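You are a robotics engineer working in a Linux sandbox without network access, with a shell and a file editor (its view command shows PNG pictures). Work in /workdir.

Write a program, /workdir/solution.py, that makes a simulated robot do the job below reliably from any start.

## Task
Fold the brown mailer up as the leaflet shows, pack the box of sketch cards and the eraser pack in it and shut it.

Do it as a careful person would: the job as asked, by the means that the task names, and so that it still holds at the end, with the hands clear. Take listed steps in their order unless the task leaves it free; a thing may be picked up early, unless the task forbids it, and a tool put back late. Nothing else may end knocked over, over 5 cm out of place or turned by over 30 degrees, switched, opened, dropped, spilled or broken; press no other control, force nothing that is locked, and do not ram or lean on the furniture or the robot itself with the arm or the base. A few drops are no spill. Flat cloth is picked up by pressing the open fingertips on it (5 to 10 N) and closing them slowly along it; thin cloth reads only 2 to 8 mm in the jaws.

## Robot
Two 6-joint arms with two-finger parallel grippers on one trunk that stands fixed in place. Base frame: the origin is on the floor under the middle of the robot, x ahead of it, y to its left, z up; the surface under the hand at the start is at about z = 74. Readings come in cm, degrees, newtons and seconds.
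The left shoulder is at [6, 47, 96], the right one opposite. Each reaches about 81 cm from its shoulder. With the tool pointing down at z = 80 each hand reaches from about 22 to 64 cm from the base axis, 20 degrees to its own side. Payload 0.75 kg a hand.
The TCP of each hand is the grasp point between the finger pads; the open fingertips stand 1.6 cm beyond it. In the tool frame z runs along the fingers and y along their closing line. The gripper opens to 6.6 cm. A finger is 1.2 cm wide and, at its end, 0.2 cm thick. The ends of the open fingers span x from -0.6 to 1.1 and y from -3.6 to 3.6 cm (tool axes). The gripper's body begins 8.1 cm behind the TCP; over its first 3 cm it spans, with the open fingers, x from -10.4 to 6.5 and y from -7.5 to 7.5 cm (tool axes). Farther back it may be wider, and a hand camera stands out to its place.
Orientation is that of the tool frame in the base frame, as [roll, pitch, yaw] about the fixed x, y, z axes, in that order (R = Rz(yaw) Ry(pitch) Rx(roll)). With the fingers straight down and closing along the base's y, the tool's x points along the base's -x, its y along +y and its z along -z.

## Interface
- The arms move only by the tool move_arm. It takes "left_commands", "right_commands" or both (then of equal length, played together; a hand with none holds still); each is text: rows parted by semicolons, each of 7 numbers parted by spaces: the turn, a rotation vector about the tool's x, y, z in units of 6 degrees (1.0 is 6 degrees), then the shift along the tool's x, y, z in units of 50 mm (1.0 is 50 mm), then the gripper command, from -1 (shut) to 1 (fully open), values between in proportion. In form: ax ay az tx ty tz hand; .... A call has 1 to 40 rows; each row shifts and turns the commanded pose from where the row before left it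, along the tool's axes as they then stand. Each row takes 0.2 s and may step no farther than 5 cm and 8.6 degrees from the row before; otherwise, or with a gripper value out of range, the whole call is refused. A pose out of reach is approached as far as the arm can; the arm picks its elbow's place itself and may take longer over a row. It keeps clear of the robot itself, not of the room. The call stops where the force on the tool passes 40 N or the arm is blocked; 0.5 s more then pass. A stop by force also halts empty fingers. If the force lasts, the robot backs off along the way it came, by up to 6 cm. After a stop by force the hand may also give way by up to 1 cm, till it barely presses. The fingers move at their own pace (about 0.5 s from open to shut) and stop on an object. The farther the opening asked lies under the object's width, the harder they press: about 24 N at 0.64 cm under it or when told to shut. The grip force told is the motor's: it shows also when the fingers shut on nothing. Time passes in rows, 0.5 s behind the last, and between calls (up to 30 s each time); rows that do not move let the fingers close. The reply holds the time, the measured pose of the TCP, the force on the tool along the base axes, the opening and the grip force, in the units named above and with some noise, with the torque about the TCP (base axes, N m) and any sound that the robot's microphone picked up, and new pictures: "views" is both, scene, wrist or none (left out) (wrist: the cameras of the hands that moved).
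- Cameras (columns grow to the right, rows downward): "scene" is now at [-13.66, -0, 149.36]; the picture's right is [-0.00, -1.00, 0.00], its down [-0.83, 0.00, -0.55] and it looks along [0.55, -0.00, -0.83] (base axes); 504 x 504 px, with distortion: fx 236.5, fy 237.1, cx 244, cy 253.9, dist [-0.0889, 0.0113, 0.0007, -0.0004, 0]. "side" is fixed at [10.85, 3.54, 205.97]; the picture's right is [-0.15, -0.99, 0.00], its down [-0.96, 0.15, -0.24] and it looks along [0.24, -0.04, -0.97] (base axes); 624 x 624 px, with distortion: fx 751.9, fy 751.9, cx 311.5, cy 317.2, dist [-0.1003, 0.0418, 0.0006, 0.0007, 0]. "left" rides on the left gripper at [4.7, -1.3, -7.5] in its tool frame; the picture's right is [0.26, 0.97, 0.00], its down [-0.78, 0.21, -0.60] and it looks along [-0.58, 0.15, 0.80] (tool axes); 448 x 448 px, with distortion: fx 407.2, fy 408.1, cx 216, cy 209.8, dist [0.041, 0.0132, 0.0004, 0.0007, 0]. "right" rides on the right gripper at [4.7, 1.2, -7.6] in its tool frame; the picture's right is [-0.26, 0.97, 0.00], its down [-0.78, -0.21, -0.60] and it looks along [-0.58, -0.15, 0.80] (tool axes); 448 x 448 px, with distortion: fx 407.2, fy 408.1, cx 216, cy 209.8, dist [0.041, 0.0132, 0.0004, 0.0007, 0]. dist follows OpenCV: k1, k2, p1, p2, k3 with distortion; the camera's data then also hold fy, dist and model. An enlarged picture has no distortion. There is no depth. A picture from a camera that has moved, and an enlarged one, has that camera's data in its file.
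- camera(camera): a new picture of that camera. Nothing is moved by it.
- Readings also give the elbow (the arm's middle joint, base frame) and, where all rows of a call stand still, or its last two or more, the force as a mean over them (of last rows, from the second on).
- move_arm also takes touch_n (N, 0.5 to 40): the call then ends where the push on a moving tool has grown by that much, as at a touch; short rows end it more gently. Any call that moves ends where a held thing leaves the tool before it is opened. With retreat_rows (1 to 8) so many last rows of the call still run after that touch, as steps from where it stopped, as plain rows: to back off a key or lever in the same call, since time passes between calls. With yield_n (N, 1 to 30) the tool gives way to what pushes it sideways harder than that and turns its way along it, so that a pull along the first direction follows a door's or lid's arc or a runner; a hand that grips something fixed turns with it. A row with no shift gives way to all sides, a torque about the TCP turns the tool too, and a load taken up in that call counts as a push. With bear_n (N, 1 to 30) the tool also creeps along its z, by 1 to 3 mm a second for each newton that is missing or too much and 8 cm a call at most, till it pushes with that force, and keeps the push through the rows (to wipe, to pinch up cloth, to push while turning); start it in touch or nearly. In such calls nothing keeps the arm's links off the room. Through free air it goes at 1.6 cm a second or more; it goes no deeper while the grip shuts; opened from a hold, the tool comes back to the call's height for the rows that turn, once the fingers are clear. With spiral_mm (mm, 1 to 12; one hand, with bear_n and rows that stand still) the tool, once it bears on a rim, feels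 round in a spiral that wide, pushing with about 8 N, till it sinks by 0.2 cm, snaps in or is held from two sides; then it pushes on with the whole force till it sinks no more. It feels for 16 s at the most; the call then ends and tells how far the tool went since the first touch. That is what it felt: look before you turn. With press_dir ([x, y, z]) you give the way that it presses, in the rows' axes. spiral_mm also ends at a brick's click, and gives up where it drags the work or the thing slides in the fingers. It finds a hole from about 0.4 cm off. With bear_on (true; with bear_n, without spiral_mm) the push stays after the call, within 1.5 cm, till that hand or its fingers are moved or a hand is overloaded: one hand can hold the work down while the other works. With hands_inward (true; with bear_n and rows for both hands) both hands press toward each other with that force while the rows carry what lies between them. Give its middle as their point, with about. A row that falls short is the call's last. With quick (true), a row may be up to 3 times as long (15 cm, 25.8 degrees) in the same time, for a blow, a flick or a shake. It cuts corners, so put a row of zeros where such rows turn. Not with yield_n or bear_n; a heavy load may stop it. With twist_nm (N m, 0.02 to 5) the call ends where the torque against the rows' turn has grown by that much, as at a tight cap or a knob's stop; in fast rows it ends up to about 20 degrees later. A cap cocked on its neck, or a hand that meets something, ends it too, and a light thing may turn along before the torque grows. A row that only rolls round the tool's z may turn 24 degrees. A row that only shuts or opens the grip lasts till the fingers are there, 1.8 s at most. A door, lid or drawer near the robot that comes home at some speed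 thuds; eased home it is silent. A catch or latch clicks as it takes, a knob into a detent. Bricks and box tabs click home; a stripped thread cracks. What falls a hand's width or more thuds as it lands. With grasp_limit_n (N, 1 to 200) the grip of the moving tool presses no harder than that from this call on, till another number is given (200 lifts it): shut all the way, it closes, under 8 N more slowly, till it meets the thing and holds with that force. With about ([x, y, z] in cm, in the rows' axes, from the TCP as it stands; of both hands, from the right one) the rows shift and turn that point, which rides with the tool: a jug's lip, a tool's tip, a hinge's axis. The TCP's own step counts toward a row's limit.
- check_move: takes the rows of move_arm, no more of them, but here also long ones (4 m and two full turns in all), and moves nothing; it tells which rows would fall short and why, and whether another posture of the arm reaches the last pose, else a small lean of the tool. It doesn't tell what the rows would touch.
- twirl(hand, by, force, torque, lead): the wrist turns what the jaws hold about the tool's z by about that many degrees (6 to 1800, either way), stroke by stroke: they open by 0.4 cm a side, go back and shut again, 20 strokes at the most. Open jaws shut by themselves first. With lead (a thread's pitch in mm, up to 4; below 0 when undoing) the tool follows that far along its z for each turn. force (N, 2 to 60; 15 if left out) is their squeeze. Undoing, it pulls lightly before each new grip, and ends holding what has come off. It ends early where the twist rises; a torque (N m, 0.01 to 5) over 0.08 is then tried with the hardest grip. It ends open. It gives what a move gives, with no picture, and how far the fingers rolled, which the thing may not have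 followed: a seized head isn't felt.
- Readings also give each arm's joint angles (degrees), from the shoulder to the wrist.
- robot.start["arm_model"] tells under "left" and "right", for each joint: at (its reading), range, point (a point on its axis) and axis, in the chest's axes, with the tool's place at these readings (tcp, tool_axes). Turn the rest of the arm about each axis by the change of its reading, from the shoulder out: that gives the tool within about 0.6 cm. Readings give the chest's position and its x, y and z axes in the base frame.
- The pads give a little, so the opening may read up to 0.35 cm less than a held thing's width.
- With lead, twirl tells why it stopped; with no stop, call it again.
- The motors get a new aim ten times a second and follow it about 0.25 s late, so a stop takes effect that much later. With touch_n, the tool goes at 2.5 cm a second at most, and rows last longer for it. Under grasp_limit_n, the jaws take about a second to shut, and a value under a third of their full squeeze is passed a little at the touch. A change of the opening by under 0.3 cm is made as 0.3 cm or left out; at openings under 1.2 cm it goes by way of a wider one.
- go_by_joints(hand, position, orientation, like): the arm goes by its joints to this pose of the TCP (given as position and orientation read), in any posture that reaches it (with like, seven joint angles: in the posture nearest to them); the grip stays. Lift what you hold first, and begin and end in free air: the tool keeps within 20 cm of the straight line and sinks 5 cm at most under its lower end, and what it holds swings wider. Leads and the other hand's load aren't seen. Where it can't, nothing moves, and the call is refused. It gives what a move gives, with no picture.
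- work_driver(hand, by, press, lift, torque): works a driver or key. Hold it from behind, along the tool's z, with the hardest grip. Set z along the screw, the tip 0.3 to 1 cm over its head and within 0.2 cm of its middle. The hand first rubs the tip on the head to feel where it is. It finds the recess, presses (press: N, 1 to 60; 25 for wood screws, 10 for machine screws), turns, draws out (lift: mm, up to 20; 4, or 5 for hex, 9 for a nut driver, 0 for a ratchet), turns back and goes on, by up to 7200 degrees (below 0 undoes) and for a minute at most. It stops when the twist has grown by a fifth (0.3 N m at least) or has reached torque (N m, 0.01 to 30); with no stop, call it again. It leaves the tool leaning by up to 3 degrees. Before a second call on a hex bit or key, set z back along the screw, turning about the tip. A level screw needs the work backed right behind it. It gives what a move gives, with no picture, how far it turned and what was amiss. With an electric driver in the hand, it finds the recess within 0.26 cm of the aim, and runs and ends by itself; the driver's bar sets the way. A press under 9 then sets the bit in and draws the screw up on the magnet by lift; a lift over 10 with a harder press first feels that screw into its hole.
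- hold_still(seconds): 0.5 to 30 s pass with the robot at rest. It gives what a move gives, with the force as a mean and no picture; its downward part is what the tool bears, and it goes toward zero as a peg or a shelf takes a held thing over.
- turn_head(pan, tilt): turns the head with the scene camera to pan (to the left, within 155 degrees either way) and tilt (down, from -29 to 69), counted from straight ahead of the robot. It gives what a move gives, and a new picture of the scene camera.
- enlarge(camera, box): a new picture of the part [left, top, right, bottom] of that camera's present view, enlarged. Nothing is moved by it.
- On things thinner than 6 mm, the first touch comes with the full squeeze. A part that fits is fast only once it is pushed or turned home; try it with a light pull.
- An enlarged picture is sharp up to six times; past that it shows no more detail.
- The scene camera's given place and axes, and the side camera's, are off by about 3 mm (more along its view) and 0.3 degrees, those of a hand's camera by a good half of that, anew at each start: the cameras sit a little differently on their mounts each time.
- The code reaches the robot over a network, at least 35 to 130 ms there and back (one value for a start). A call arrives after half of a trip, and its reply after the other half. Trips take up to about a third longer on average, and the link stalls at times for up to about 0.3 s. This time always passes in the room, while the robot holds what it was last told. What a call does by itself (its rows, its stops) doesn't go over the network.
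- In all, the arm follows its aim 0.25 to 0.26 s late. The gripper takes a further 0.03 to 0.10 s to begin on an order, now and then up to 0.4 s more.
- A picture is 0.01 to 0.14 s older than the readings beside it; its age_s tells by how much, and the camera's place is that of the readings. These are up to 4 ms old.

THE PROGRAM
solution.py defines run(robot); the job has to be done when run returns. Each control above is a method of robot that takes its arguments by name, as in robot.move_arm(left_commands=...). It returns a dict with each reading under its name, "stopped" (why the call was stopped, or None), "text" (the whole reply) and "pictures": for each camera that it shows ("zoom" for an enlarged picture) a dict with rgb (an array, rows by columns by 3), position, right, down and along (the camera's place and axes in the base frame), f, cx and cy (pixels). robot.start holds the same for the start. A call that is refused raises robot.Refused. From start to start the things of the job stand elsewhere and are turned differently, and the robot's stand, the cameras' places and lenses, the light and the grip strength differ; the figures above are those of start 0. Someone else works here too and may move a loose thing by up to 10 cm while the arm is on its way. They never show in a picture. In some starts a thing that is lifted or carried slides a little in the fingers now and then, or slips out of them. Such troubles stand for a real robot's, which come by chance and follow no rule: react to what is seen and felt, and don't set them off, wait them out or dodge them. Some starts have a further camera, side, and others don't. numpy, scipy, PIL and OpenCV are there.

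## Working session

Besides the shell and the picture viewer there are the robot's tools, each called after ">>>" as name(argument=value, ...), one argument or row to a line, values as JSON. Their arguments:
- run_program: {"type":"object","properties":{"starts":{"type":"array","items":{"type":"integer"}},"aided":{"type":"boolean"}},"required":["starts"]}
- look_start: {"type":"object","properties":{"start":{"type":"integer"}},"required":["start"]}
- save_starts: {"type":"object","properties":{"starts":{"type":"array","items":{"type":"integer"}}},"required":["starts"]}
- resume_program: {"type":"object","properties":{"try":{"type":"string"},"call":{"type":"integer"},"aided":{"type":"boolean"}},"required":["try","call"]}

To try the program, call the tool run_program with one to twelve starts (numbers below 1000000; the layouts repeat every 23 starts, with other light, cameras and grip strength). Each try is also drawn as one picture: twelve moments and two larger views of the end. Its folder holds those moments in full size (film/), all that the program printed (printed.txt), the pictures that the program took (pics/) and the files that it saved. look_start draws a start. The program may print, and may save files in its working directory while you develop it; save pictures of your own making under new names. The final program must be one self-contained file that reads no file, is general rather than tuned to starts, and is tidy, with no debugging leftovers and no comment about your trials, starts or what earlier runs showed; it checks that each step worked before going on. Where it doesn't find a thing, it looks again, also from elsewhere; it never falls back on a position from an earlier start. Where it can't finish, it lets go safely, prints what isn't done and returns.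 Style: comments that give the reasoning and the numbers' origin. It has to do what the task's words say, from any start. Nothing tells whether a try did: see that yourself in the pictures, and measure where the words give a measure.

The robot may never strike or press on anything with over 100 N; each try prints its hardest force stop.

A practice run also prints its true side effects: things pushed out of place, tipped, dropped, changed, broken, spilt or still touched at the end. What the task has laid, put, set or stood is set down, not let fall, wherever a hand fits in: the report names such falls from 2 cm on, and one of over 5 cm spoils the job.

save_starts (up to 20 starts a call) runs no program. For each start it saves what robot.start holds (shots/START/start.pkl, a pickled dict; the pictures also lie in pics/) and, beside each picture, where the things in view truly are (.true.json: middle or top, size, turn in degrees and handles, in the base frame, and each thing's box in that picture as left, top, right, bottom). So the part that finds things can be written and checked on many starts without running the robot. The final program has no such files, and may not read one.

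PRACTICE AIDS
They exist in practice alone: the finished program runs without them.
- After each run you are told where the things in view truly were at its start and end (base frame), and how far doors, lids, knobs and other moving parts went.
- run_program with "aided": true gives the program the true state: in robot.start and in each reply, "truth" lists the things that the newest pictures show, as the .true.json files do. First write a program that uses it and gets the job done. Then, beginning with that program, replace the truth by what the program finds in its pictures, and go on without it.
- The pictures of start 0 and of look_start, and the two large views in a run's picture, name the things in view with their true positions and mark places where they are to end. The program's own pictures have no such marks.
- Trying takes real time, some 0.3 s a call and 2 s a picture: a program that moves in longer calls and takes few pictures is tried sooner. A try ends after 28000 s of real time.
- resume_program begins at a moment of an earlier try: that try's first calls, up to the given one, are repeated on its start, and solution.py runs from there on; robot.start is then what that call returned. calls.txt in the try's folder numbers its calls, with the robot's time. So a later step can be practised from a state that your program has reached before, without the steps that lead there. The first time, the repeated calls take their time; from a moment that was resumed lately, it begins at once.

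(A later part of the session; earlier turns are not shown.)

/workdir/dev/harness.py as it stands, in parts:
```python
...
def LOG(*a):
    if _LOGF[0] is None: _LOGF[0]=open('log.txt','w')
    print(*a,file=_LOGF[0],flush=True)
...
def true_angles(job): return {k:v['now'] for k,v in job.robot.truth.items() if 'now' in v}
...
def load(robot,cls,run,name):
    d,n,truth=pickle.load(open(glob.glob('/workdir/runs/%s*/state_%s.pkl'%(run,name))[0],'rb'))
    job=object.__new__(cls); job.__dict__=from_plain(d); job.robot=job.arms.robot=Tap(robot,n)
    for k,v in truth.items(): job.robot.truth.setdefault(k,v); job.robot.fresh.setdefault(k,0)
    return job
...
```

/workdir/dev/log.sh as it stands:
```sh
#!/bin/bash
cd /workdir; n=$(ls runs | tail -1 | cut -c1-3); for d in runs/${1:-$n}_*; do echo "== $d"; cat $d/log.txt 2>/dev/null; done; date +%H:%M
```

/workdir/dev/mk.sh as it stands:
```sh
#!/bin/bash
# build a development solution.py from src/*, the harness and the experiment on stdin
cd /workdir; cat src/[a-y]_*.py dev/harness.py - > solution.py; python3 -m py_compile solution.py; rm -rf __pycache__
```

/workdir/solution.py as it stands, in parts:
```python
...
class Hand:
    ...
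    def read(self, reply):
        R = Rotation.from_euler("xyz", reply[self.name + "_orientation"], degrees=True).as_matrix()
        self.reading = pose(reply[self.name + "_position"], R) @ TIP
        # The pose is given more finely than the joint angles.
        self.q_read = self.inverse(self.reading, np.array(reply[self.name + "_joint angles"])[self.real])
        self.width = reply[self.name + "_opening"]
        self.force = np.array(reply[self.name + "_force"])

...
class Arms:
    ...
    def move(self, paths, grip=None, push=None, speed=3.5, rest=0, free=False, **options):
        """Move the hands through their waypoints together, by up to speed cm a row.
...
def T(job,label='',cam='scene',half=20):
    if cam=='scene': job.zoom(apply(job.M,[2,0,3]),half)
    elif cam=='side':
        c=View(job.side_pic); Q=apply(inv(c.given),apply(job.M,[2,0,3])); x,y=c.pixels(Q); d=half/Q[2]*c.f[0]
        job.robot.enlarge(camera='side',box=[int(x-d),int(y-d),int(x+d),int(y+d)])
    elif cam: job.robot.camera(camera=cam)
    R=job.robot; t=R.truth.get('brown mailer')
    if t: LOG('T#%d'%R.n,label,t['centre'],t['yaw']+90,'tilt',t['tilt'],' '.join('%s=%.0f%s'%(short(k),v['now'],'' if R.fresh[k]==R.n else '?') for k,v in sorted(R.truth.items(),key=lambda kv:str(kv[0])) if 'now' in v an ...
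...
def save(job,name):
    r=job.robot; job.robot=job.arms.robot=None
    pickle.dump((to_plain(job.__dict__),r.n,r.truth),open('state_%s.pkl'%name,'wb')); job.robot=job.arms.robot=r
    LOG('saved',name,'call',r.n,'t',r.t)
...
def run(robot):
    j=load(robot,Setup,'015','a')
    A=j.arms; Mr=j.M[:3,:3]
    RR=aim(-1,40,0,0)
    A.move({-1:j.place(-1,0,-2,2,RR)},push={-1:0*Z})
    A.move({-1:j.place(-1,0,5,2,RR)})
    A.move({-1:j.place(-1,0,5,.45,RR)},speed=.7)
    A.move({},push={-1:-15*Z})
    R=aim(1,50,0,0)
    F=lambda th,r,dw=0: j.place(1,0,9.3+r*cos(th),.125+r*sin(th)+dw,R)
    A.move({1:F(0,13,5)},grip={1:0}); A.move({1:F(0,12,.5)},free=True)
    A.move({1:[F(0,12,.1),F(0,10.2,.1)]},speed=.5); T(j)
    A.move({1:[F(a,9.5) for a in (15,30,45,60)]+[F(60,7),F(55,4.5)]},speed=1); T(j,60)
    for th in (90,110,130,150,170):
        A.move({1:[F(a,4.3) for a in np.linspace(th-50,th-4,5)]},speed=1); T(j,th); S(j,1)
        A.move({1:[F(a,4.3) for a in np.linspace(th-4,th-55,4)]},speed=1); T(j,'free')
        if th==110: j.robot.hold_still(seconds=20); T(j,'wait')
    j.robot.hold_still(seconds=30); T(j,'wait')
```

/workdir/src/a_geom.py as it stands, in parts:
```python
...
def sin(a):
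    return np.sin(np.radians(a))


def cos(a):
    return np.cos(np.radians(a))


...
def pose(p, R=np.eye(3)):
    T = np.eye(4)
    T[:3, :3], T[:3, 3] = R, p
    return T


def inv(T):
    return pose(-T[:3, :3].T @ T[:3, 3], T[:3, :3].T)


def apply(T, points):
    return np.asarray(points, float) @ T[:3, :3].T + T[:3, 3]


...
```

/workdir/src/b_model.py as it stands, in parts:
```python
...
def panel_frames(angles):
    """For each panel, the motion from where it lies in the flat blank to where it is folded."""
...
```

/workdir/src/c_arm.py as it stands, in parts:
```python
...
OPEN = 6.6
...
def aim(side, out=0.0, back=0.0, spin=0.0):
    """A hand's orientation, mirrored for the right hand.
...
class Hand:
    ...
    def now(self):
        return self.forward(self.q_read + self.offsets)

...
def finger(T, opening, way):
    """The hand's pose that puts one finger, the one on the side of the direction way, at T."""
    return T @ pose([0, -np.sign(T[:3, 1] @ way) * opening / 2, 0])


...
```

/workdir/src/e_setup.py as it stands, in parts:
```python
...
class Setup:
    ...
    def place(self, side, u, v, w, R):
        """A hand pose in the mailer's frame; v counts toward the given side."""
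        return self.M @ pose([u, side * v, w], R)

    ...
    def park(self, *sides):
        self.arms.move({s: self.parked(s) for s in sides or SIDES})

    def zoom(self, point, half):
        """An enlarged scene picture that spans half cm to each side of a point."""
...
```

>>> resume_program(
  try="015_start2",
  call=43,
  aided=true,
)

```text
start 2: the program ran to its end; ended at 153 s after 34 calls; force stops 0; side effects: mailer is still touched; mailer left side is still touched; picture: runs/017_start2/film.png
truly, at the start (base frame, cm): brown mailer middle [36.1, 1.2, 74.1], turned -97.0 degrees; box of sketch cards middle [46.7, -21.0, 74.9], turned 114.0 degrees; brown mailer inside top [36.5, 1.1, 74.3], turned -97.0 degrees; eraser pack middle [49.8, 29.0, 74.9], turned 160.0 degrees; brown mailer right wall top middle [34.3, -13.7, 74.1], turned to 0.0 degrees (shut 90.0, open 0.0); brown mailer right outer wall middle [34.7, -10.7, 74.1], turned to -0.0 degrees (shut 90.0, open 0.0); brown mailer right inner wall middle [34.0, -16.6, 74.1], turned to 0.0 degrees (shut 90.0, open 0.0); brown mailer right front ear middle [26.3, -9.3, 74.1], turned to -0.0 degrees (shut 90.0, open 0.0); brown mailer right back ear middle [43.1, -11.3, 74.1], turned to 0.0 degrees (shut 90.0, open 0.0); brown mailer left front ear middle [29.1, 13.7, 74.1], turned to -0.0 degrees (shut 90.0, open 0.0); brown mailer left outer wall middle [37.5, 13.1, 74.1], turned to -0.0 degrees (shut 90.0, open 0.0); brown mailer left wall top middle [37.9, 16.1, 74.1], turned to 0.0 degrees (shut 90.0, open 0.0); brown mailer front wall middle [27.6, 2.2, 74.1], turned to 0.0 degrees (shut 90.0, open 0.0); brown mailer left inner wall middle [38.2, 19.0,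 74.1], turned to 0.0 degrees (shut 90.0, open 0.0); brown mailer back wall middle [44.6, 0.2, 74.1], turned to -0.0 degrees (shut 90.0, open 0.0); brown mailer right lid wing middle [51.9, -10.9, 74.1], turned to 0.0 degrees (shut 90.0, open 0.0)
truly, at the end (base frame, cm): brown mailer middle [36.4, 0.5, 74.1], turned -98.0 degrees; box of sketch cards middle [46.7, -21.0, 74.9], turned 114.0 degrees; brown mailer inside top [36.8, 0.5, 74.3], turned -98.0 degrees; eraser pack middle [49.8, 29.0, 74.9], turned 160.0 degrees; brown mailer left wall top middle [37.5, 8.1, 79.6], turned to 1.3 degrees (shut 90.0, open 0.0); brown mailer left outer wall middle [37.6, 9.0, 76.7], turned to 107.0 degrees (shut 90.0, open 0.0); brown mailer left inner wall middle [37.3, 7.2, 82.3], turned to 1.3 degrees (shut 90.0, open 0.0); brown mailer right outer wall middle [34.7, -11.3, 74.2], turned to 0.3 degrees (shut 90.0, open 0.0); brown mailer right wall top middle [34.2, -14.3, 74.2], turned to 0.0 degrees (shut 90.0, open 0.0); brown mailer left front ear middle [29.7, 13.2, 74.2], turned to 0.1 degrees (shut 90.0, open 0.0); brown mailer right back ear middle [43.1, -12.1, 74.2], turned to 0.2 degrees (shut 90.0, open 0.0); brown mailer back wall middle [44.9, -0.7, 74.1], turned to -0.0 degrees (shut 90.0, open 0.0); brown mailer left back ear middle [46.4, 10.8, 74.2], turned to 0.4 degrees (shut 90.0, open 0.0); brown mailer right front ear middle [26.4, -9.7, 74.2], turned to 0.1 degrees (shut 90.0, open 0.0); brown mailer front wall middle [27.9, 1.8, 74.2], turned to 0.0 degrees (shut 90.0, open 0.0); brown mailer right inner wall middle [33.8, -17.2, 74.2], turned to -0.0 degrees (shut 90.0, open 0.0)
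truly, parts that move: brown mailer right wall top turns from 90 (shut) to 0 (open) degrees: 0 at the start, 0 to 0 on the way, 0 at the end; brown mailer right outer wall turns from 90 (shut) to 0 (open) degrees: -0 at the start, -0 to 0.3 on the way, 0.3 at the end; brown mailer right inner wall turns from 90 (shut) to 0 (open) degrees: 0 at the start, 0 to 0 on the way, -0 at the end; brown mailer right front ear turns from 90 (shut) to 0 (open) degrees: -0 at the start, -0 to 0.1 on the way, 0.1 at the end; brown mailer right back ear turns from 90 (shut) to 0 (open) degrees: 0 at the start, 0 to 0.3 on the way, 0.2 at the end; brown mailer left front ear turns from 90 (shut) to 0 (open) degrees: -0 at the start, -0 to 0.1 on the way, 0.1 at the end; brown mailer left outer wall turns from 90 (shut) to 0 (open) degrees: -0 at the start, -0 to 142.4 on the way, 107 at the end; brown mailer left wall top turns from 90 (shut) to 0 (open) degrees: 0 at the start, -0.6 to 5.5 on the way, 1.3 at the end
```

```bash
cd /workdir; dev/log.sh
```

```text
== runs/017_start2
T#51  [35.9, 0.9, 74.1] -7.0 tilt 0 Oul=6 Rml=-1
T#53 60 [36.0, 0.9, 74.1] -7.0 tilt 0 Inl=4 Oul=54 Rml=6
T#55 90 [36.0, 0.9, 74.1] -7.0 tilt 0 Inl=1 Oul=80 Rml=1
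  #55 l at [ 0.09 10.09  4.23] lag [-0.09 -0.49  0.19] F [-2.09  3.77 -1.1 ] o 0.0 w43
T#57 free [36.0, 0.9, 74.1] -7.0 tilt 0 Inl=1 Oul=50 Rml=1
T#59 110 [36.0, 0.9, 74.1] -7.0 tilt 0 Inl=1 Oul=101 Rml=1
  #59 l at [0.15 8.53 4.07] lag [-0.15 -0.42  0.19] F [-2.64  4.1   2.3 ] o 0.0 w41
T#61 free [36.0, 0.9, 74.1] -7.0 tilt 0 Inl=1 Oul=58 Rml=1
T#63 wait [36.0, 0.9, 74.1] -7.0 tilt 0 Inl=1 Oul=57 Rml=1
T#65 130 [36.0, 0.9, 74.1] -7.0 tilt 0 Inl=1 Oul=121 Rml=1
  #65 l at [0.25 7.22 3.52] lag [-0.25 -0.45  0.09] F [-3.86  3.44  2.9 ] o 0.0 w41
T#67 free [36.0, 0.9, 74.1] -7.0 tilt 0 Inl=1 Oul=73 Rml=1
T#69 150 [36.0, 0.9, 74.1] -7.0 tilt 0 Inl=1 Oul=140 Rml=1
  #69 l at [0.19 6.19 2.71] lag [-0.19 -0.45 -0.18] F [-6.72  6.91  8.3 ] o 0.0 w40
T#71 free [36.0, 0.9, 74.1] -7.0 tilt 0 Inl=1 Oul=93 Rml=1
T#73 170 [36.4, 0.5, 74.1] -8.0 tilt 0 Inl=1 Oul=142 Rml=1
  #73 l at [0.71 5.61 2.68] lag [-0.71 -0.48 -1.52] F [-13.72  18.42  25.4 ] o 0.0 w41
T#75 free [36.4, 0.5, 74.1] -8.0 tilt 0 Inl=1 Oul=110 Rml=1
T#77 wait [36.4, 0.5, 74.1] -8.0 tilt 0 Inl=1 Oul=107 Rml=1
03:42
```

```bash
cd /workdir; python3 - <<'E'
s=open('solution.py').read()
i=s.index("    for th in (90,110,130,150,170):")
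s=s[:i]+'''    for th in (90,115,145):
        A.move({1:[F(a,4.3) for a in np.linspace(th-50,th,5)]},speed=1); T(j,th)
        if th==115: j.robot.hold_still(seconds=30); T(j,'held 30')
        A.move({1:[F(a,4.3) for a in np.linspace(th,50,4)]+[F(15,9),F(10,13)]},speed=1); T(j,'free')
        j.robot.hold_still(seconds=15); T(j,'wait')
        A.move({1:[F(15,9),F(40,7),F(50,4.3)]},speed=1)
    for k in range(4):
        A.move({1:[F(a,4.3) for a in list(np.linspace(60,145,5))+list(np.linspace(145,60,5))]},speed=1.5)
    A.move({1:[F(15,9),F(10,13)]},speed=1); T(j,'free after cycles'); save(j,'a')
'''
open('solution.py','w').write(s)
E
```

```text
(no output)
```

>>> resume_program(
  try="015_start2",
  call=43,
  aided=true,
)

```text
start 2: the program ran to its end; ended at 208 s after 39 calls; force stops 0; side effects: mailer is still touched; picture: runs/018_start2/film.png
truly, at the start (base frame, cm): brown mailer middle [36.1, 1.2, 74.1], turned -97.0 degrees; box of sketch cards middle [46.7, -21.0, 74.9], turned 114.0 degrees; brown mailer inside top [36.5, 1.1, 74.3], turned -97.0 degrees; eraser pack middle [49.8, 29.0, 74.9], turned 160.0 degrees; brown mailer right wall top middle [34.3, -13.7, 74.1], turned to 0.0 degrees (shut 90.0, open 0.0); brown mailer right outer wall middle [34.7, -10.7, 74.1], turned to -0.0 degrees (shut 90.0, open 0.0); brown mailer right inner wall middle [34.0, -16.6, 74.1], turned to 0.0 degrees (shut 90.0, open 0.0); brown mailer right front ear middle [26.3, -9.3, 74.1], turned to -0.0 degrees (shut 90.0, open 0.0); brown mailer right back ear middle [43.1, -11.3, 74.1], turned to 0.0 degrees (shut 90.0, open 0.0); brown mailer left front ear middle [29.1, 13.7, 74.1], turned to -0.0 degrees (shut 90.0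, open 0.0); brown mailer left outer wall middle [37.5, 13.1, 74.1], turned to -0.0 degrees (shut 90.0, open 0.0); brown mailer left wall top middle [37.9, 16.1, 74.1], turned to 0.0 degrees (shut 90.0, open 0.0); brown mailer front wall middle [27.6, 2.2, 74.1], turned to 0.0 degrees (shut 90.0, open 0.0); brown mailer left inner wall middle [38.2, 19.0, 74.1], turned to 0.0 degrees (shut 90.0, open 0.0); brown mailer back wall middle [44.6, 0.2, 74.1], turned to -0.0 degrees (shut 90.0, open 0.0); brown mailer right lid wing middle [51.9, -10.9, 74.1], turned to 0.0 degrees (shut 90.0, open 0.0)
truly, at the end (base frame, cm): brown mailer middle [36.0, 0.9, 74.1], turned -97.0 degrees; box of sketch cards middle [46.7, -21.0, 74.9], turned 114.0 degrees; brown mailer inside top [36.4, 0.9, 74.3], turned -97.0 degrees; eraser pack middle [49.8, 29.0, 74.9], turned 160.0 degrees; brown mailer right outer wall middle [34.6, -11.0, 74.2], turned to 0.0 degrees (shut 90.0, open 0.0); brown mailer right wall top middle [34.2, -14.0, 74.2], turned to -0.0 degrees (shut 90.0, open 0.0); brown mailer right back ear middle [43.0, -11.6, 74.2], turned to 0.0 degrees (shut 90.0, open 0.0); brown mailer back wall middle [44.5, -0.1, 74.1], turned to 0.0 degrees (shut 90.0, open 0.0); brown mailer right front ear middle [26.2, -9.6, 74.2], turned to 0.0 degrees (shut 90.0, open 0.0); brown mailer front wall middle [27.5, 1.9, 74.1], turned to 0.0 degrees (shut 90.0, open 0.0); brown mailer right inner wall middle [33.9, -16.9, 74.2], turned to -0.0 degrees (shut 90.0, open 0.0); brown mailer left wall top middle [37.2, 11.4, 79.7], turned to 1.3 degrees (shut 90.0, open 0.0); brown mailer left inner wall middle [37.3, 11.8, 82.6], turned to 1.3 degrees (shut 90.0, open 0.0); brown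 mailer left outer wall middle [37.2, 10.7, 76.8], turned to 77.9 degrees (shut 90.0, open 0.0); brown mailer left back ear middle [45.7, 11.4, 74.2], turned to 0.0 degrees (shut 90.0, open 0.0); brown mailer left front ear middle [29.0, 13.4, 74.2], turned to 0.0 degrees (shut 90.0, open 0.0)
truly, parts that move: brown mailer right wall top turns from 90 (shut) to 0 (open) degrees: 0 at the start, 0 to 0 on the way, -0 at the end; brown mailer right outer wall turns from 90 (shut) to 0 (open) degrees: -0 at the start, -0 to -0 on the way, 0 at the end; brown mailer right inner wall turns from 90 (shut) to 0 (open) degrees: 0 at the start, 0 to 0 on the way, -0 at the end; brown mailer right front ear turns from 90 (shut) to 0 (open) degrees: -0 at the start, -0 to -0 on the way, 0 at the end; brown mailer right back ear turns from 90 (shut) to 0 (open) degrees: 0 at the start, 0 to 0 on the way, 0 at the end; brown mailer left front ear turns from 90 (shut) to 0 (open) degrees: -0 at the start, -0 to -0 on the way, 0 at the end; brown mailer left outer wall turns from 90 (shut) to 0 (open) degrees: -0 at the start, -0 to 140.4 on the way, 77.9 at the end; brown mailer left wall top turns from 90 (shut) to 0 (open) degrees: 0 at the start, -0.6 to 5.4 on the way, 1.3 at the end
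```

```bash
cd /workdir; dev/log.sh
```

```text
== runs/018_start2
T#51  [35.9, 0.9, 74.1] -7.0 tilt 0 Oul=6 Rml=-1
T#53 60 [36.0, 0.9, 74.1] -7.0 tilt 0 Inl=4 Oul=54 Rml=5
T#55 90 [36.0, 0.9, 74.1] -7.0 tilt 0 Inl=1 Oul=84 Rml=1
T#57 free [36.0, 0.9, 74.1] -7.0 tilt 0 Inl=1 Oul=40 Rml=1
T#59 wait [36.0, 0.9, 74.1] -7.0 tilt 0 Inl=1 Oul=40 Rml=1
T#62 115 [36.0, 0.9, 74.1] -7.0 tilt 0 Inl=1 Oul=110 Rml=1
T#64 held 30 [36.0, 0.9, 74.1] -7.0 tilt 0 Inl=1 Oul=114 Rml=1
T#66 free [36.0, 0.9, 74.1] -7.0 tilt 0 Inl=1 Oul=66 Rml=1
T#68 wait [36.0, 0.9, 74.1] -7.0 tilt 0 Inl=1 Oul=66 Rml=1
T#71 145 [36.0, 0.9, 74.1] -7.0 tilt 0 Inl=1 Oul=140 Rml=1
T#73 free [36.0, 0.9, 74.1] -7.0 tilt 0 Inl=1 Oul=73 Rml=1
T#75 wait [36.0, 0.9, 74.1] -7.0 tilt 0 Inl=1 Oul=73 Rml=1
T#82 free after cycles [36.0, 0.9, 74.1] -7.0 tilt 0 Inl=1 Oul=78 Rml=1
saved a call 82 t 208.2
03:46
```

```bash
cd /workdir; dev/mk.sh <<'EOF'
def run(robot):
    j=load(robot,Setup,'014','cal')
    A=j.arms; Mr=j.M[:3,:3]
    for s,name,u,v0,ve,lean,f in ((1,'inner',0,9.3,20.35,25,1.5),(1,'front ear',-8,9,14.42,25,2.5),(-1,'inner',0,9.3,20.35,45,1.5),(-1,'front ear',-8,9,14.42,10,2.5)):
        o=-s; RR=aim(o,35,0,0); LOG(s,name,lean,f)
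        if name=='inner':
            A.move({o:j.place(o,-2,-2,2,RR)},grip={o:0},free=True)
            A.move({o:j.place(o,-2,-2,.45,RR)},speed=.7)
            A.move({},push={o:-12*Z})
        rad=lambda th,f: Mr@np.array([0,-s*cos(th),-sin(th)])*f
        R=aim(s,lean,0,0); w0=.2*sin(lean); r=ve-v0
        F=lambda th,r,dw=0: finger(j.place(s,u,v0+r*cos(th),w0+r*sin(th)+dw,R),OPEN,s*Y)
        A.move({s:F(0,r+.4,3)},grip={s:OPEN}); A.move({s:F(0,r+.4,1)},free=True)
        A.move({s:F(0,r+.4,-.05)},speed=.4)
        A.move({s:F(0,r,-.05)},push={s:rad(0,f)},speed=.3)
        for k in range(7):
            th=np.degrees(k*.35/r)
            if k: A.move({s:F(th,r)},push={s:rad(th,f)},speed=.2)
            j.zoom(apply(j.M,[2,0,3]),22); an=true_angles(j); e=apply(panel_frames(an)[name,s],[u,s*ve,0])
            t=inv(j.M)@A[s].now@pose([0,np.sign(A[s].now[1,1]*s)*3.3,0])
            LOG('  tip',t[:3,3],'edge',e[1:],'d',t[1:3,3]-e[1:],'F',Mr.T@A[s].force,[an.get((n,s)) for n in (('outer','rim','inner') if name=='inner' else (name,))],an['front'])
        A.move({s:F(th,r+1.5)},push={s:0*Z},speed=.5); T(j,'free',half=22); A.move({s:F(0,r+1,8)})
        if name!='inner': A.move({o:j.place(o,-2,-2,8,RR)},push={o:0*Z}); j.park()
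EOF
```

```text
(no output)
```

>>> resume_program(
  try="014_start2",
  call=19,
  aided=true,
)

```text
start 2: the program ran to its end; ended at 117 s after 90 calls; force stops 0; side effects: none; picture: runs/019_start2/film.png
truly, at the start (base frame, cm): brown mailer middle [36.1, 1.2, 74.1], turned -97.0 degrees; box of sketch cards middle [46.7, -21.0, 74.9], turned 114.0 degrees; brown mailer inside top [36.5, 1.1, 74.3], turned -97.0 degrees; eraser pack middle [49.8, 29.0, 74.9], turned 160.0 degrees; brown mailer right wall top middle [34.3, -13.7, 74.1], turned to 0.0 degrees (shut 90.0, open 0.0); brown mailer right outer wall middle [34.7, -10.7, 74.1], turned to -0.0 degrees (shut 90.0, open 0.0); brown mailer right inner wall middle [34.0, -16.6, 74.1], turned to 0.0 degrees (shut 90.0, open 0.0); brown mailer right front ear middle [26.3, -9.3, 74.1], turned to -0.0 degrees (shut 90.0, open 0.0); brown mailer right back ear middle [43.1, -11.3, 74.1], turned to 0.0 degrees (shut 90.0, open 0.0); brown mailer left front ear middle [29.1, 13.7, 74.1], turned to -0.0 degrees (shut 90.0, open 0.0); brown mailer left outer wall middle [37.5, 13.1, 74.1], turned to -0.0 degrees (shut 90.0, open 0.0); brown mailer left wall top middle [37.9, 16.1, 74.1], turned to 0.0 degrees (shut 90.0, open 0.0); brown mailer front wall middle [27.6, 2.2, 74.1], turned to 0.0 degrees (shut 90.0, open 0.0); brown mailer left inner wall middle [38.2, 19.0, 74.1], turned to 0.0 degrees (shut 90.0, open 0.0); brown mailer back wall middle [44.6, 0.2, 74.1], turned to -0.0 degrees (shut 90.0, open 0.0); brown mailer right lid wing middle [51.9, -10.9, 74.1], turned to 0.0 degrees (shut 90.0, open 0.0)
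truly, at the end (base frame, cm): brown mailer middle [35.8, 1.1, 74.2], turned -97.0 degrees; box of sketch cards middle [46.7, -21.0, 74.9], turned 114.0 degrees; brown mailer inside top [36.2, 1.1, 74.3], turned -97.0 degrees; eraser pack middle [49.8, 29.0, 74.9], turned 160.0 degrees; brown mailer right inner wall middle [33.7, -16.7, 74.4], turned to 1.0 degrees (shut 90.0, open 0.0); brown mailer left inner wall middle [37.9, 18.9, 74.2], turned to 1.0 degrees (shut 90.0, open 0.0); brown mailer left wall top middle [37.6, 16.0, 74.2], turned to 0.8 degrees (shut 90.0, open 0.0); brown mailer right wall top middle [34.0, -13.8, 74.2], turned to 1.2 degrees (shut 90.0, open 0.0); brown mailer left front ear middle [28.8, 13.6, 74.2], turned to 0.6 degrees (shut 90.0, open 0.0); brown mailer left outer wall middle [37.2, 13.0, 74.2], turned to 0.0 degrees (shut 90.0, open 0.0); brown mailer right outer wall middle [34.4, -10.8, 74.2], turned to 0.6 degrees (shut 90.0, open 0.0); board clip middle [45.8, 44.5, 77.9], turned -90.0 degrees; brown mailer right back ear middle [42.8, -11.4, 74.2], turned to 0.0 degrees (shut 90.0, open 0.0); brown mailer right front ear middle [26.1, -9.4, 74.3], turned to 3.2 degrees (shut 90.0, open 0.0); brown mailer left back ear middle [45.5, 11.6, 74.2], turned to 0.0 degrees (shut 90.0, open 0.0); stump cup middle [34.0, 51.0, 77.0], turned -80.0 degrees
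truly, parts that move: brown mailer right wall top turns from 90 (shut) to 0 (open) degrees: 0 at the start, 0 to 1.2 on the way, 1.2 at the end; brown mailer right outer wall turns from 90 (shut) to 0 (open) degrees: -0 at the start, -0 to 1.1 on the way, 0.6 at the end; brown mailer right inner wall turns from 90 (shut) to 0 (open) degrees: 0 at the start, 0 to 1 on the way, 1 at the end; brown mailer right front ear turns from 90 (shut) to 0 (open) degrees: -0 at the start, -0 to 19.1 on the way, 3.2 at the end; brown mailer right back ear turns from 90 (shut) to 0 (open) degrees: 0 at the start, 0 to 0 on the way, 0 at the end; brown mailer left front ear turns from 90 (shut) to 0 (open) degrees: -0 at the start, -0 to 14.4 on the way, 0.6 at the end; brown mailer left outer wall turns from 90 (shut) to 0 (open) degrees: -0 at the start, -0 to 5.4 on the way, 0 at the end; brown mailer left wall top turns from 90 (shut) to 0 (open) degrees: 0 at the start, 0 to 3.4 on the way, 0.8 at the end
```

```bash
cd /workdir; dev/log.sh
```

```text
== runs/019_start2
1 inner 25 1.5
  tip [-0.05 20.39  0.09] edge [20.35  0.  ] d [0.04 0.09] F [-3.06  4.25  2.3 ] [0.0, -0.0, -0.0] 0.0
  tip [-0.07 20.4   0.44] edge [20.35  0.33] d [0.05 0.11] F [ 0.14  2.84 -3.9 ] [1.5, 0.3, 0.1] 0.0
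  tip [-0.05 20.37  0.82] edge [20.34  0.71] d [0.04 0.11] F [ 0.64  2.1  -3.4 ] [2.6, 1.2, 1.0] 0.0
  tip [-0.06 20.38  1.11] edge [20.31  1.  ] d [0.06 0.11] F [-0.93  1.8  -2.9 ] [3.6, 1.8, 1.5] 0.0
  tip [-0.06 20.3   1.49] edge [20.27  1.39] d [0.03 0.1 ] F [ 1.13  2.26 -3.7 ] [4.7, 2.8, 2.4] 0.0
  tip [-0.06 20.28  1.84] edge [20.35  0.17] d [-0.07  1.67] F [-0.35  1.97 -4.  ] [-0.0, 0.8, 1.0] 0.0
  tip [-0.26 19.74  2.16] edge [20.35  0.17] d [-0.61  1.99] F [-0.77 -0.3  -2.4 ] [-0.0, 0.8, 1.0] 0.0
T#41 free [36.1, 1.2, 74.1] -7.0 tilt 0 Inl=1 Rml=1
1 front ear 25 2.5
  tip [-8.14 14.42  0.13] edge [14.42  0.  ] d [0.   0.13] F [-4.26  6.62  3.6 ] [-0.0] 0.0
  tip [-8.12 14.42  0.43] edge [14.42  0.33] d [0.01 0.1 ] F [ 0.01  3.13 -3.4 ] [3.5] 0.0
  tip [-8.13 14.41  0.89] edge [14.38  0.76] d [0.03 0.13] F [-0.54  2.65 -4.2 ] [8.1] 0.0
  tip [-8.11 14.36  1.15] edge [14.35  1.03] d [0.01 0.12] F [ 0.38  3.37 -3.5 ] [10.9] 0.0
  tip [-8.1  14.28  1.5 ] edge [14.28  1.35] d [0.   0.14] F [-0.34  2.68 -2.6 ] [14.4] 0.0
  tip [-8.27 13.84  1.96] edge [14.42  0.06] d [-0.58  1.9 ] F [-0.96  0.38 -2.9 ] [0.6] 0.0
  tip [-8.21 13.71  2.24] edge [14.42  0.06] d [-0.71  2.19] F [-0.43  0.25 -2.9 ] [0.6] 0.0
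T#61 free [36.1, 1.2, 74.1] -7.0 tilt 0 FEl=1 Inl=1 Rml=1
-1 inner 45 1.5
  tip [  0.06 -20.59   0.13] edge [-20.35   0.  ] d [-0.24  0.13] F [-3.72 -6.42  3.5 ] [0.0, -0.0, -0.0] 0.0
  tip [  0.12 -20.61   0.36] edge [-20.35   0.25] d [-0.26  0.11] F [ 1.83 -3.3  -4.6 ] [1.1, 0.3, 0.1] 0.0
  tip [ -0.08 -20.46   0.91] edge [-20.35   0.32] d [-0.11  0.59] F [ 2.18  1.08 -3.3 ] [0.6, 1.2, 1.0] 0.0
  tip [ -0.32 -20.24   1.28] edge [-20.35   0.32] d [0.11 0.95] F [ 1.26  1.17 -3.2 ] [0.6, 1.2, 1.0] 0.0
  tip [ -0.27 -20.2    1.65] edge [-20.35   0.32] d [0.15 1.33] F [ 1.35 -0.33 -3.5 ] [0.6, 1.2, 1.0] 0.0
  tip [ -0.36 -20.14   1.96] edge [-20.35   0.32] d [0.21 1.63] F [ 1.43 -0.12 -3.5 ] [0.6, 1.2, 1.0] 0.0
  tip [ -0.47 -20.19   2.26] edge [-20.35   0.32] d [0.16 1.94] F [ 0.6  -0.73 -3.2 ] [0.6, 1.2, 1.0] 0.0
T#86 free [35.9, 0.9, 74.1] -7.0 tilt 0 FEl=1 Inr=1 Inl=1? Our=1 Rmr=1 Rml=1
-1 front ear 10 2.5
  tip [ -8.1  -14.77  -0.01] edge [-14.42   0.  ] d [-0.35 -0.01] F [-2.68 -9.91  5.4 ] [-0.0] 0.0
  tip [ -8.12 -14.75   0.08] edge [-14.42   0.09] d [-0.33 -0.01] F [-0.24 -4.47 -2.1 ] [0.9] 0.2
  tip [ -8.08 -14.76   0.42] edge [-14.41   0.4 ] d [-0.34  0.01] F [-0.2  -5.57 -3.8 ] [4.2] 0.2
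  tip [ -8.11 -14.69   0.81] edge [-14.38   0.8 ] d [-0.31  0.01] F [-0.23 -4.56 -2.3 ] [8.4] 0.2
  tip [ -8.09 -14.66   1.06] edge [-14.34   1.06] d [-0.32  0.  ] F [-0.98 -5.77 -3.6 ] [11.2] 0.2
  tip [ -8.1  -14.59   1.46] edge [-14.26   1.43] d [-0.33  0.02] F [ 0.18 -5.42 -3.2 ] [15.2] 0.2
  tip [ -8.1  -14.47   1.81] edge [-14.16   1.79] d [-0.31  0.02] F [-0.35 -5.19 -2.9 ] [19.1] 0.2
T#106 free [35.9, 0.9, 74.1] -7.0 tilt 0 FEr=3 FEl=1 Inr=1 Inl=1? Our=1 Rmr=1 Rml=1
03:50
```

```bash
cd /workdir; dev/mk.sh <<'EOF'
def run(robot):
    j=load(robot,Setup,'015','a')
    A=j.arms; Mr=j.M[:3,:3]
    RR=aim(-1,40,0,0)
    A.move({-1:j.place(-1,0,-2,2,RR)},push={-1:0*Z})
    A.move({-1:j.place(-1,0,5,2,RR)})
    A.move({-1:j.place(-1,0,5,.45,RR)},speed=.7)
    A.move({},push={-1:-15*Z})
    R=aim(1,50,0,0)
    F=lambda th,r,dw=0,R=R: j.place(1,0,9.3+r*cos(th),.125+r*sin(th)+dw,R)
    A.move({1:F(0,13,5)},grip={1:0}); A.move({1:F(0,12,.5)},free=True)
    A.move({1:[F(0,12,.1),F(0,10.2,.1)]},speed=.5)
    A.move({1:[F(a,9.5) for a in (15,30,45,60)]+[F(60,7),F(55,4.5)]},speed=1)
    for n in (0,10,20,60,120,240):
        A.move({1:[F(a,4.3) for a in np.linspace(60,110,4)]},speed=1)
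        for k in range(int(np.ceil(n/30))): j.robot.hold_still(seconds=min(n,30))
        T(j,('held',n))
        A.move({1:[F(a,4.3) for a in np.linspace(110,50,4)]+[F(15,9),F(10,13)]},speed=1.5); T(j,'free')
        if n==240: break
        A.move({1:[F(15,9),F(35,7),F(50,4.3)]},speed=1.5)
    j.robot.hold_still(seconds=30); j.robot.hold_still(seconds=30); T(j,'wait')
    R=aim(1,0,0,0); G=lambda th,r: F(th,r,0,R)
    for th in (50,30,12):
        A.move({1:[G(35,17),G(70,15),G(115,13),G(115,9.5)]})
        A.move({1:[G(a,9.5) for a in np.linspace(110,th,7)]},speed=1.5); T(j,('back',th))
        A.move({1:[G(a,9.5) for a in np.linspace(th,110,7)]+[G(110,13)]},speed=1.5); T(j,'free')
        A.move({1:[G(70,15)]})
EOF
```

```text
(no output)
```

>>> resume_program(
  try="015_start2",
  call=43,
  aided=true,
)

```text
start 2: the program ran to its end; ended at 681 s after 74 calls; force stops 0; side effects: mailer is still touched; picture: runs/020_start2/film.png
truly, at the start (base frame, cm): brown mailer middle [36.1, 1.2, 74.1], turned -97.0 degrees; box of sketch cards middle [46.7, -21.0, 74.9], turned 114.0 degrees; brown mailer inside top [36.5, 1.1, 74.3], turned -97.0 degrees; eraser pack middle [49.8, 29.0, 74.9], turned 160.0 degrees; brown mailer right wall top middle [34.3, -13.7, 74.1], turned to 0.0 degrees (shut 90.0, open 0.0); brown mailer right outer wall middle [34.7, -10.7, 74.1], turned to -0.0 degrees (shut 90.0, open 0.0); brown mailer right inner wall middle [34.0, -16.6, 74.1], turned to 0.0 degrees (shut 90.0, open 0.0); brown mailer right front ear middle [26.3, -9.3, 74.1], turned to -0.0 degrees (shut 90.0, open 0.0); brown mailer right back ear middle [43.1, -11.3, 74.1], turned to 0.0 degrees (shut 90.0, open 0.0); brown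 mailer left front ear middle [29.1, 13.7, 74.1], turned to -0.0 degrees (shut 90.0, open 0.0); brown mailer left outer wall middle [37.5, 13.1, 74.1], turned to -0.0 degrees (shut 90.0, open 0.0); brown mailer left wall top middle [37.9, 16.1, 74.1], turned to 0.0 degrees (shut 90.0, open 0.0); brown mailer front wall middle [27.6, 2.2, 74.1], turned to 0.0 degrees (shut 90.0, open 0.0); brown mailer left inner wall middle [38.2, 19.0, 74.1], turned to 0.0 degrees (shut 90.0, open 0.0); brown mailer back wall middle [44.6, 0.2, 74.1], turned to -0.0 degrees (shut 90.0, open 0.0); brown mailer right lid wing middle [51.9, -10.9, 74.1], turned to 0.0 degrees (shut 90.0, open 0.0)
truly, at the end (base frame, cm): brown mailer middle [36.0, 0.8, 74.1], turned -97.0 degrees; box of sketch cards middle [46.7, -21.0, 74.9], turned 114.0 degrees; brown mailer inside top [36.4, 0.8, 74.3], turned -97.0 degrees; eraser pack middle [49.8, 29.0, 74.9], turned 160.0 degrees; brown mailer right outer wall middle [34.6, -11.1, 74.1], turned to 0.0 degrees (shut 90.0, open 0.0); brown mailer right wall top middle [34.3, -14.0, 74.1], turned to -0.0 degrees (shut 90.0, open 0.0); brown mailer right back ear middle [43.0, -11.6, 74.1], turned to 0.0 degrees (shut 90.0, open 0.0); brown mailer back wall middle [44.5, -0.2, 74.1], turned to 0.0 degrees (shut 90.0, open 0.0); brown mailer right front ear middle [26.3, -9.7, 74.2], turned to -0.0 degrees (shut 90.0, open 0.0); brown mailer front wall middle [27.6, 1.8, 74.2], turned to 0.0 degrees (shut 90.0, open 0.0); brown mailer left inner wall middle [38.0, 17.5, 78.4], turned to -0.9 degrees (shut 90.0, open 0.0); brown mailer right inner wall middle [33.9, -17.0, 74.1], turned to 0.0 degrees (shut 90.0, open 0.0); brown mailer left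 wall top middle [37.7, 15.0, 77.0], turned to -1.4 degrees (shut 90.0, open 0.0); brown mailer left outer wall middle [37.4, 12.4, 75.5], turned to 30.5 degrees (shut 90.0, open 0.0); brown mailer right lid wing middle [51.8, -11.2, 74.2], turned to 0.0 degrees (shut 90.0, open 0.0); brown mailer lid middle [52.9, -1.1, 74.1], turned to -0.0 degrees (shut 90.0, open 0.0)
truly, parts that move: brown mailer right wall top turns from 90 (shut) to 0 (open) degrees: 0 at the start, 0 to 0 on the way, -0 at the end; brown mailer right outer wall turns from 90 (shut) to 0 (open) degrees: -0 at the start, -0 to -0 on the way, 0 at the end; brown mailer right inner wall turns from 90 (shut) to 0 (open) degrees: 0 at the start, 0 to 0 on the way, 0 at the end; brown mailer right front ear turns from 90 (shut) to 0 (open) degrees: -0 at the start, -0 to -0 on the way, -0 at the end; brown mailer right back ear turns from 90 (shut) to 0 (open) degrees: 0 at the start, 0 to 0 on the way, 0 at the end; brown mailer left front ear turns from 90 (shut) to 0 (open) degrees: -0 at the start, -0 to -0 on the way, -0 at the end; brown mailer left outer wall turns from 90 (shut) to 0 (open) degrees: -0 at the start, -0 to 110.4 on the way, 30.5 at the end; brown mailer left wall top turns from 90 (shut) to 0 (open) degrees: 0 at the start, -1.4 to 5.5 on the way, -1.4 at the end
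```

```bash
cd /workdir; dev/log.sh
```

```text
== runs/020_start2
T#53 ('held', 0) [35.9, 0.9, 74.1] -7.0 tilt 0 Inl=1 Oul=104 Rml=1
T#55 free [35.9, 0.9, 74.1] -7.0 tilt 0 Inl=1 Oul=50 Rml=1
T#59 ('held', 10) [35.9, 0.9, 74.1] -7.0 tilt 0 Inl=1 Oul=106 Rml=1
T#61 free [35.9, 0.9, 74.1] -7.0 tilt 0 Inl=1 Oul=61 Rml=1
T#65 ('held', 20) [35.9, 0.9, 74.1] -7.0 tilt 0 Inl=1 Oul=108 Rml=1
T#67 free [35.9, 0.9, 74.1] -7.0 tilt 0 Inl=1 Oul=62 Rml=1
T#72 ('held', 60) [36.0, 0.9, 74.1] -7.0 tilt 0 Inl=1 Oul=110 Rml=1
T#74 free [36.0, 0.9, 74.1] -7.0 tilt 0 Inl=1 Oul=64 Rml=1
T#81 ('held', 120) [36.0, 0.9, 74.1] -7.0 tilt 0 Inl=1 Oul=110 Rml=1
T#83 free [36.0, 0.9, 74.1] -7.0 tilt 0 Inl=1 Oul=64 Rml=1
T#94 ('held', 240) [36.0, 0.8, 74.1] -7.0 tilt 0 Inl=1 Oul=110 Rml=1
T#96 free [36.0, 0.8, 74.1] -7.0 tilt 0 Inl=1 Oul=64 Rml=1
T#99 wait [36.0, 0.8, 74.1] -7.0 tilt 0 Inl=1 Oul=64 Rml=1
T#102 ('back', 50) [36.0, 0.8, 74.1] -7.0 tilt 0 Oul=47
T#104 free [36.0, 0.8, 74.1] -7.0 tilt 0 Oul=50
T#108 ('back', 30) [36.0, 0.8, 74.1] -7.0 tilt 0 Inl=-1 Oul=29 Rml=-1
T#110 free [36.0, 0.8, 74.1] -7.0 tilt 0 Inl=-1 Oul=48 Rml=-1
T#114 ('back', 12) [36.0, 0.8, 74.1] -7.0 tilt 0 Inl=-1 Oul=12 Rml=-1
T#116 free [36.0, 0.8, 74.1] -7.0 tilt 0 Inl=-1 Oul=30 Rml=-1
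04:09
```

```bash
cd /workdir; python3 - <<'E'
import json,glob,numpy as np
for k in range(12):
    T={}
    for f in glob.glob(f'shots/{k}/pics/*.true.json'):
        d=json.load(open(f)); L=[v for v in d.values() if isinstance(v,list)][0] if isinstance(d,dict) else d
        for t in L: T[t['name']]=t
    print(k,'; '.join('%s %s %d'%(n.replace('brown ','')[:14],np.round(t.get('centre',t.get('top'))[:2]).astype(int),t.get('yaw',0)) for n,t in T.items() if not n.startswith('brown mailer ')))
E
```

```text
0 mailer [32 -3] -107; box of sketch  [ 52 -25] 31; eraser pack [54 15] -160
1 mailer [ 39 -14] -89; box of sketch  [ 54 -31] 164; eraser pack [56  4] -156
2 mailer [36  1] -97; box of sketch  [ 47 -21] 114; eraser pack [50 29] 160
3 mailer [33 -1] -122; box of sketch  [ 35 -29] -79; eraser pack [54 23] -133
4 mailer [36 -6] -121; box of sketch  [ 50 -34] 160; eraser pack [64 12] 114
5 mailer [38  9] -109; box of sketch  [ 52 -27] 132; eraser pack [61 30] 168
6 mailer [34 -2] -107; box of sketch  [ 49 -25] -50; eraser pack [30 26] 105
7 mailer [32  4] -87; box of sketch  [ 36 -27] 113; eraser pack [50 34] 5
8 mailer [34  1] -102; box of sketch  [ 45 -25] 77; eraser pack [51 20] -157
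9 mailer [32 -7] -78; box of sketch  [ 51 -30] 93; eraser pack [54 20] -167; easel base [40 65] -90; pencil ledge [26 63] -90; easel side [48 86] -90; cross rail [32 90] -90; slotted rack [42 90] -90; board clip [46 42] -90
10 mailer [31  3] -88; box of sketch  [ 44 -31] -50; eraser pack [54 23] 83
11 mailer [37 -6] -82; box of sketch  [ 55 -20] 155; eraser pack [55 32] -24
```

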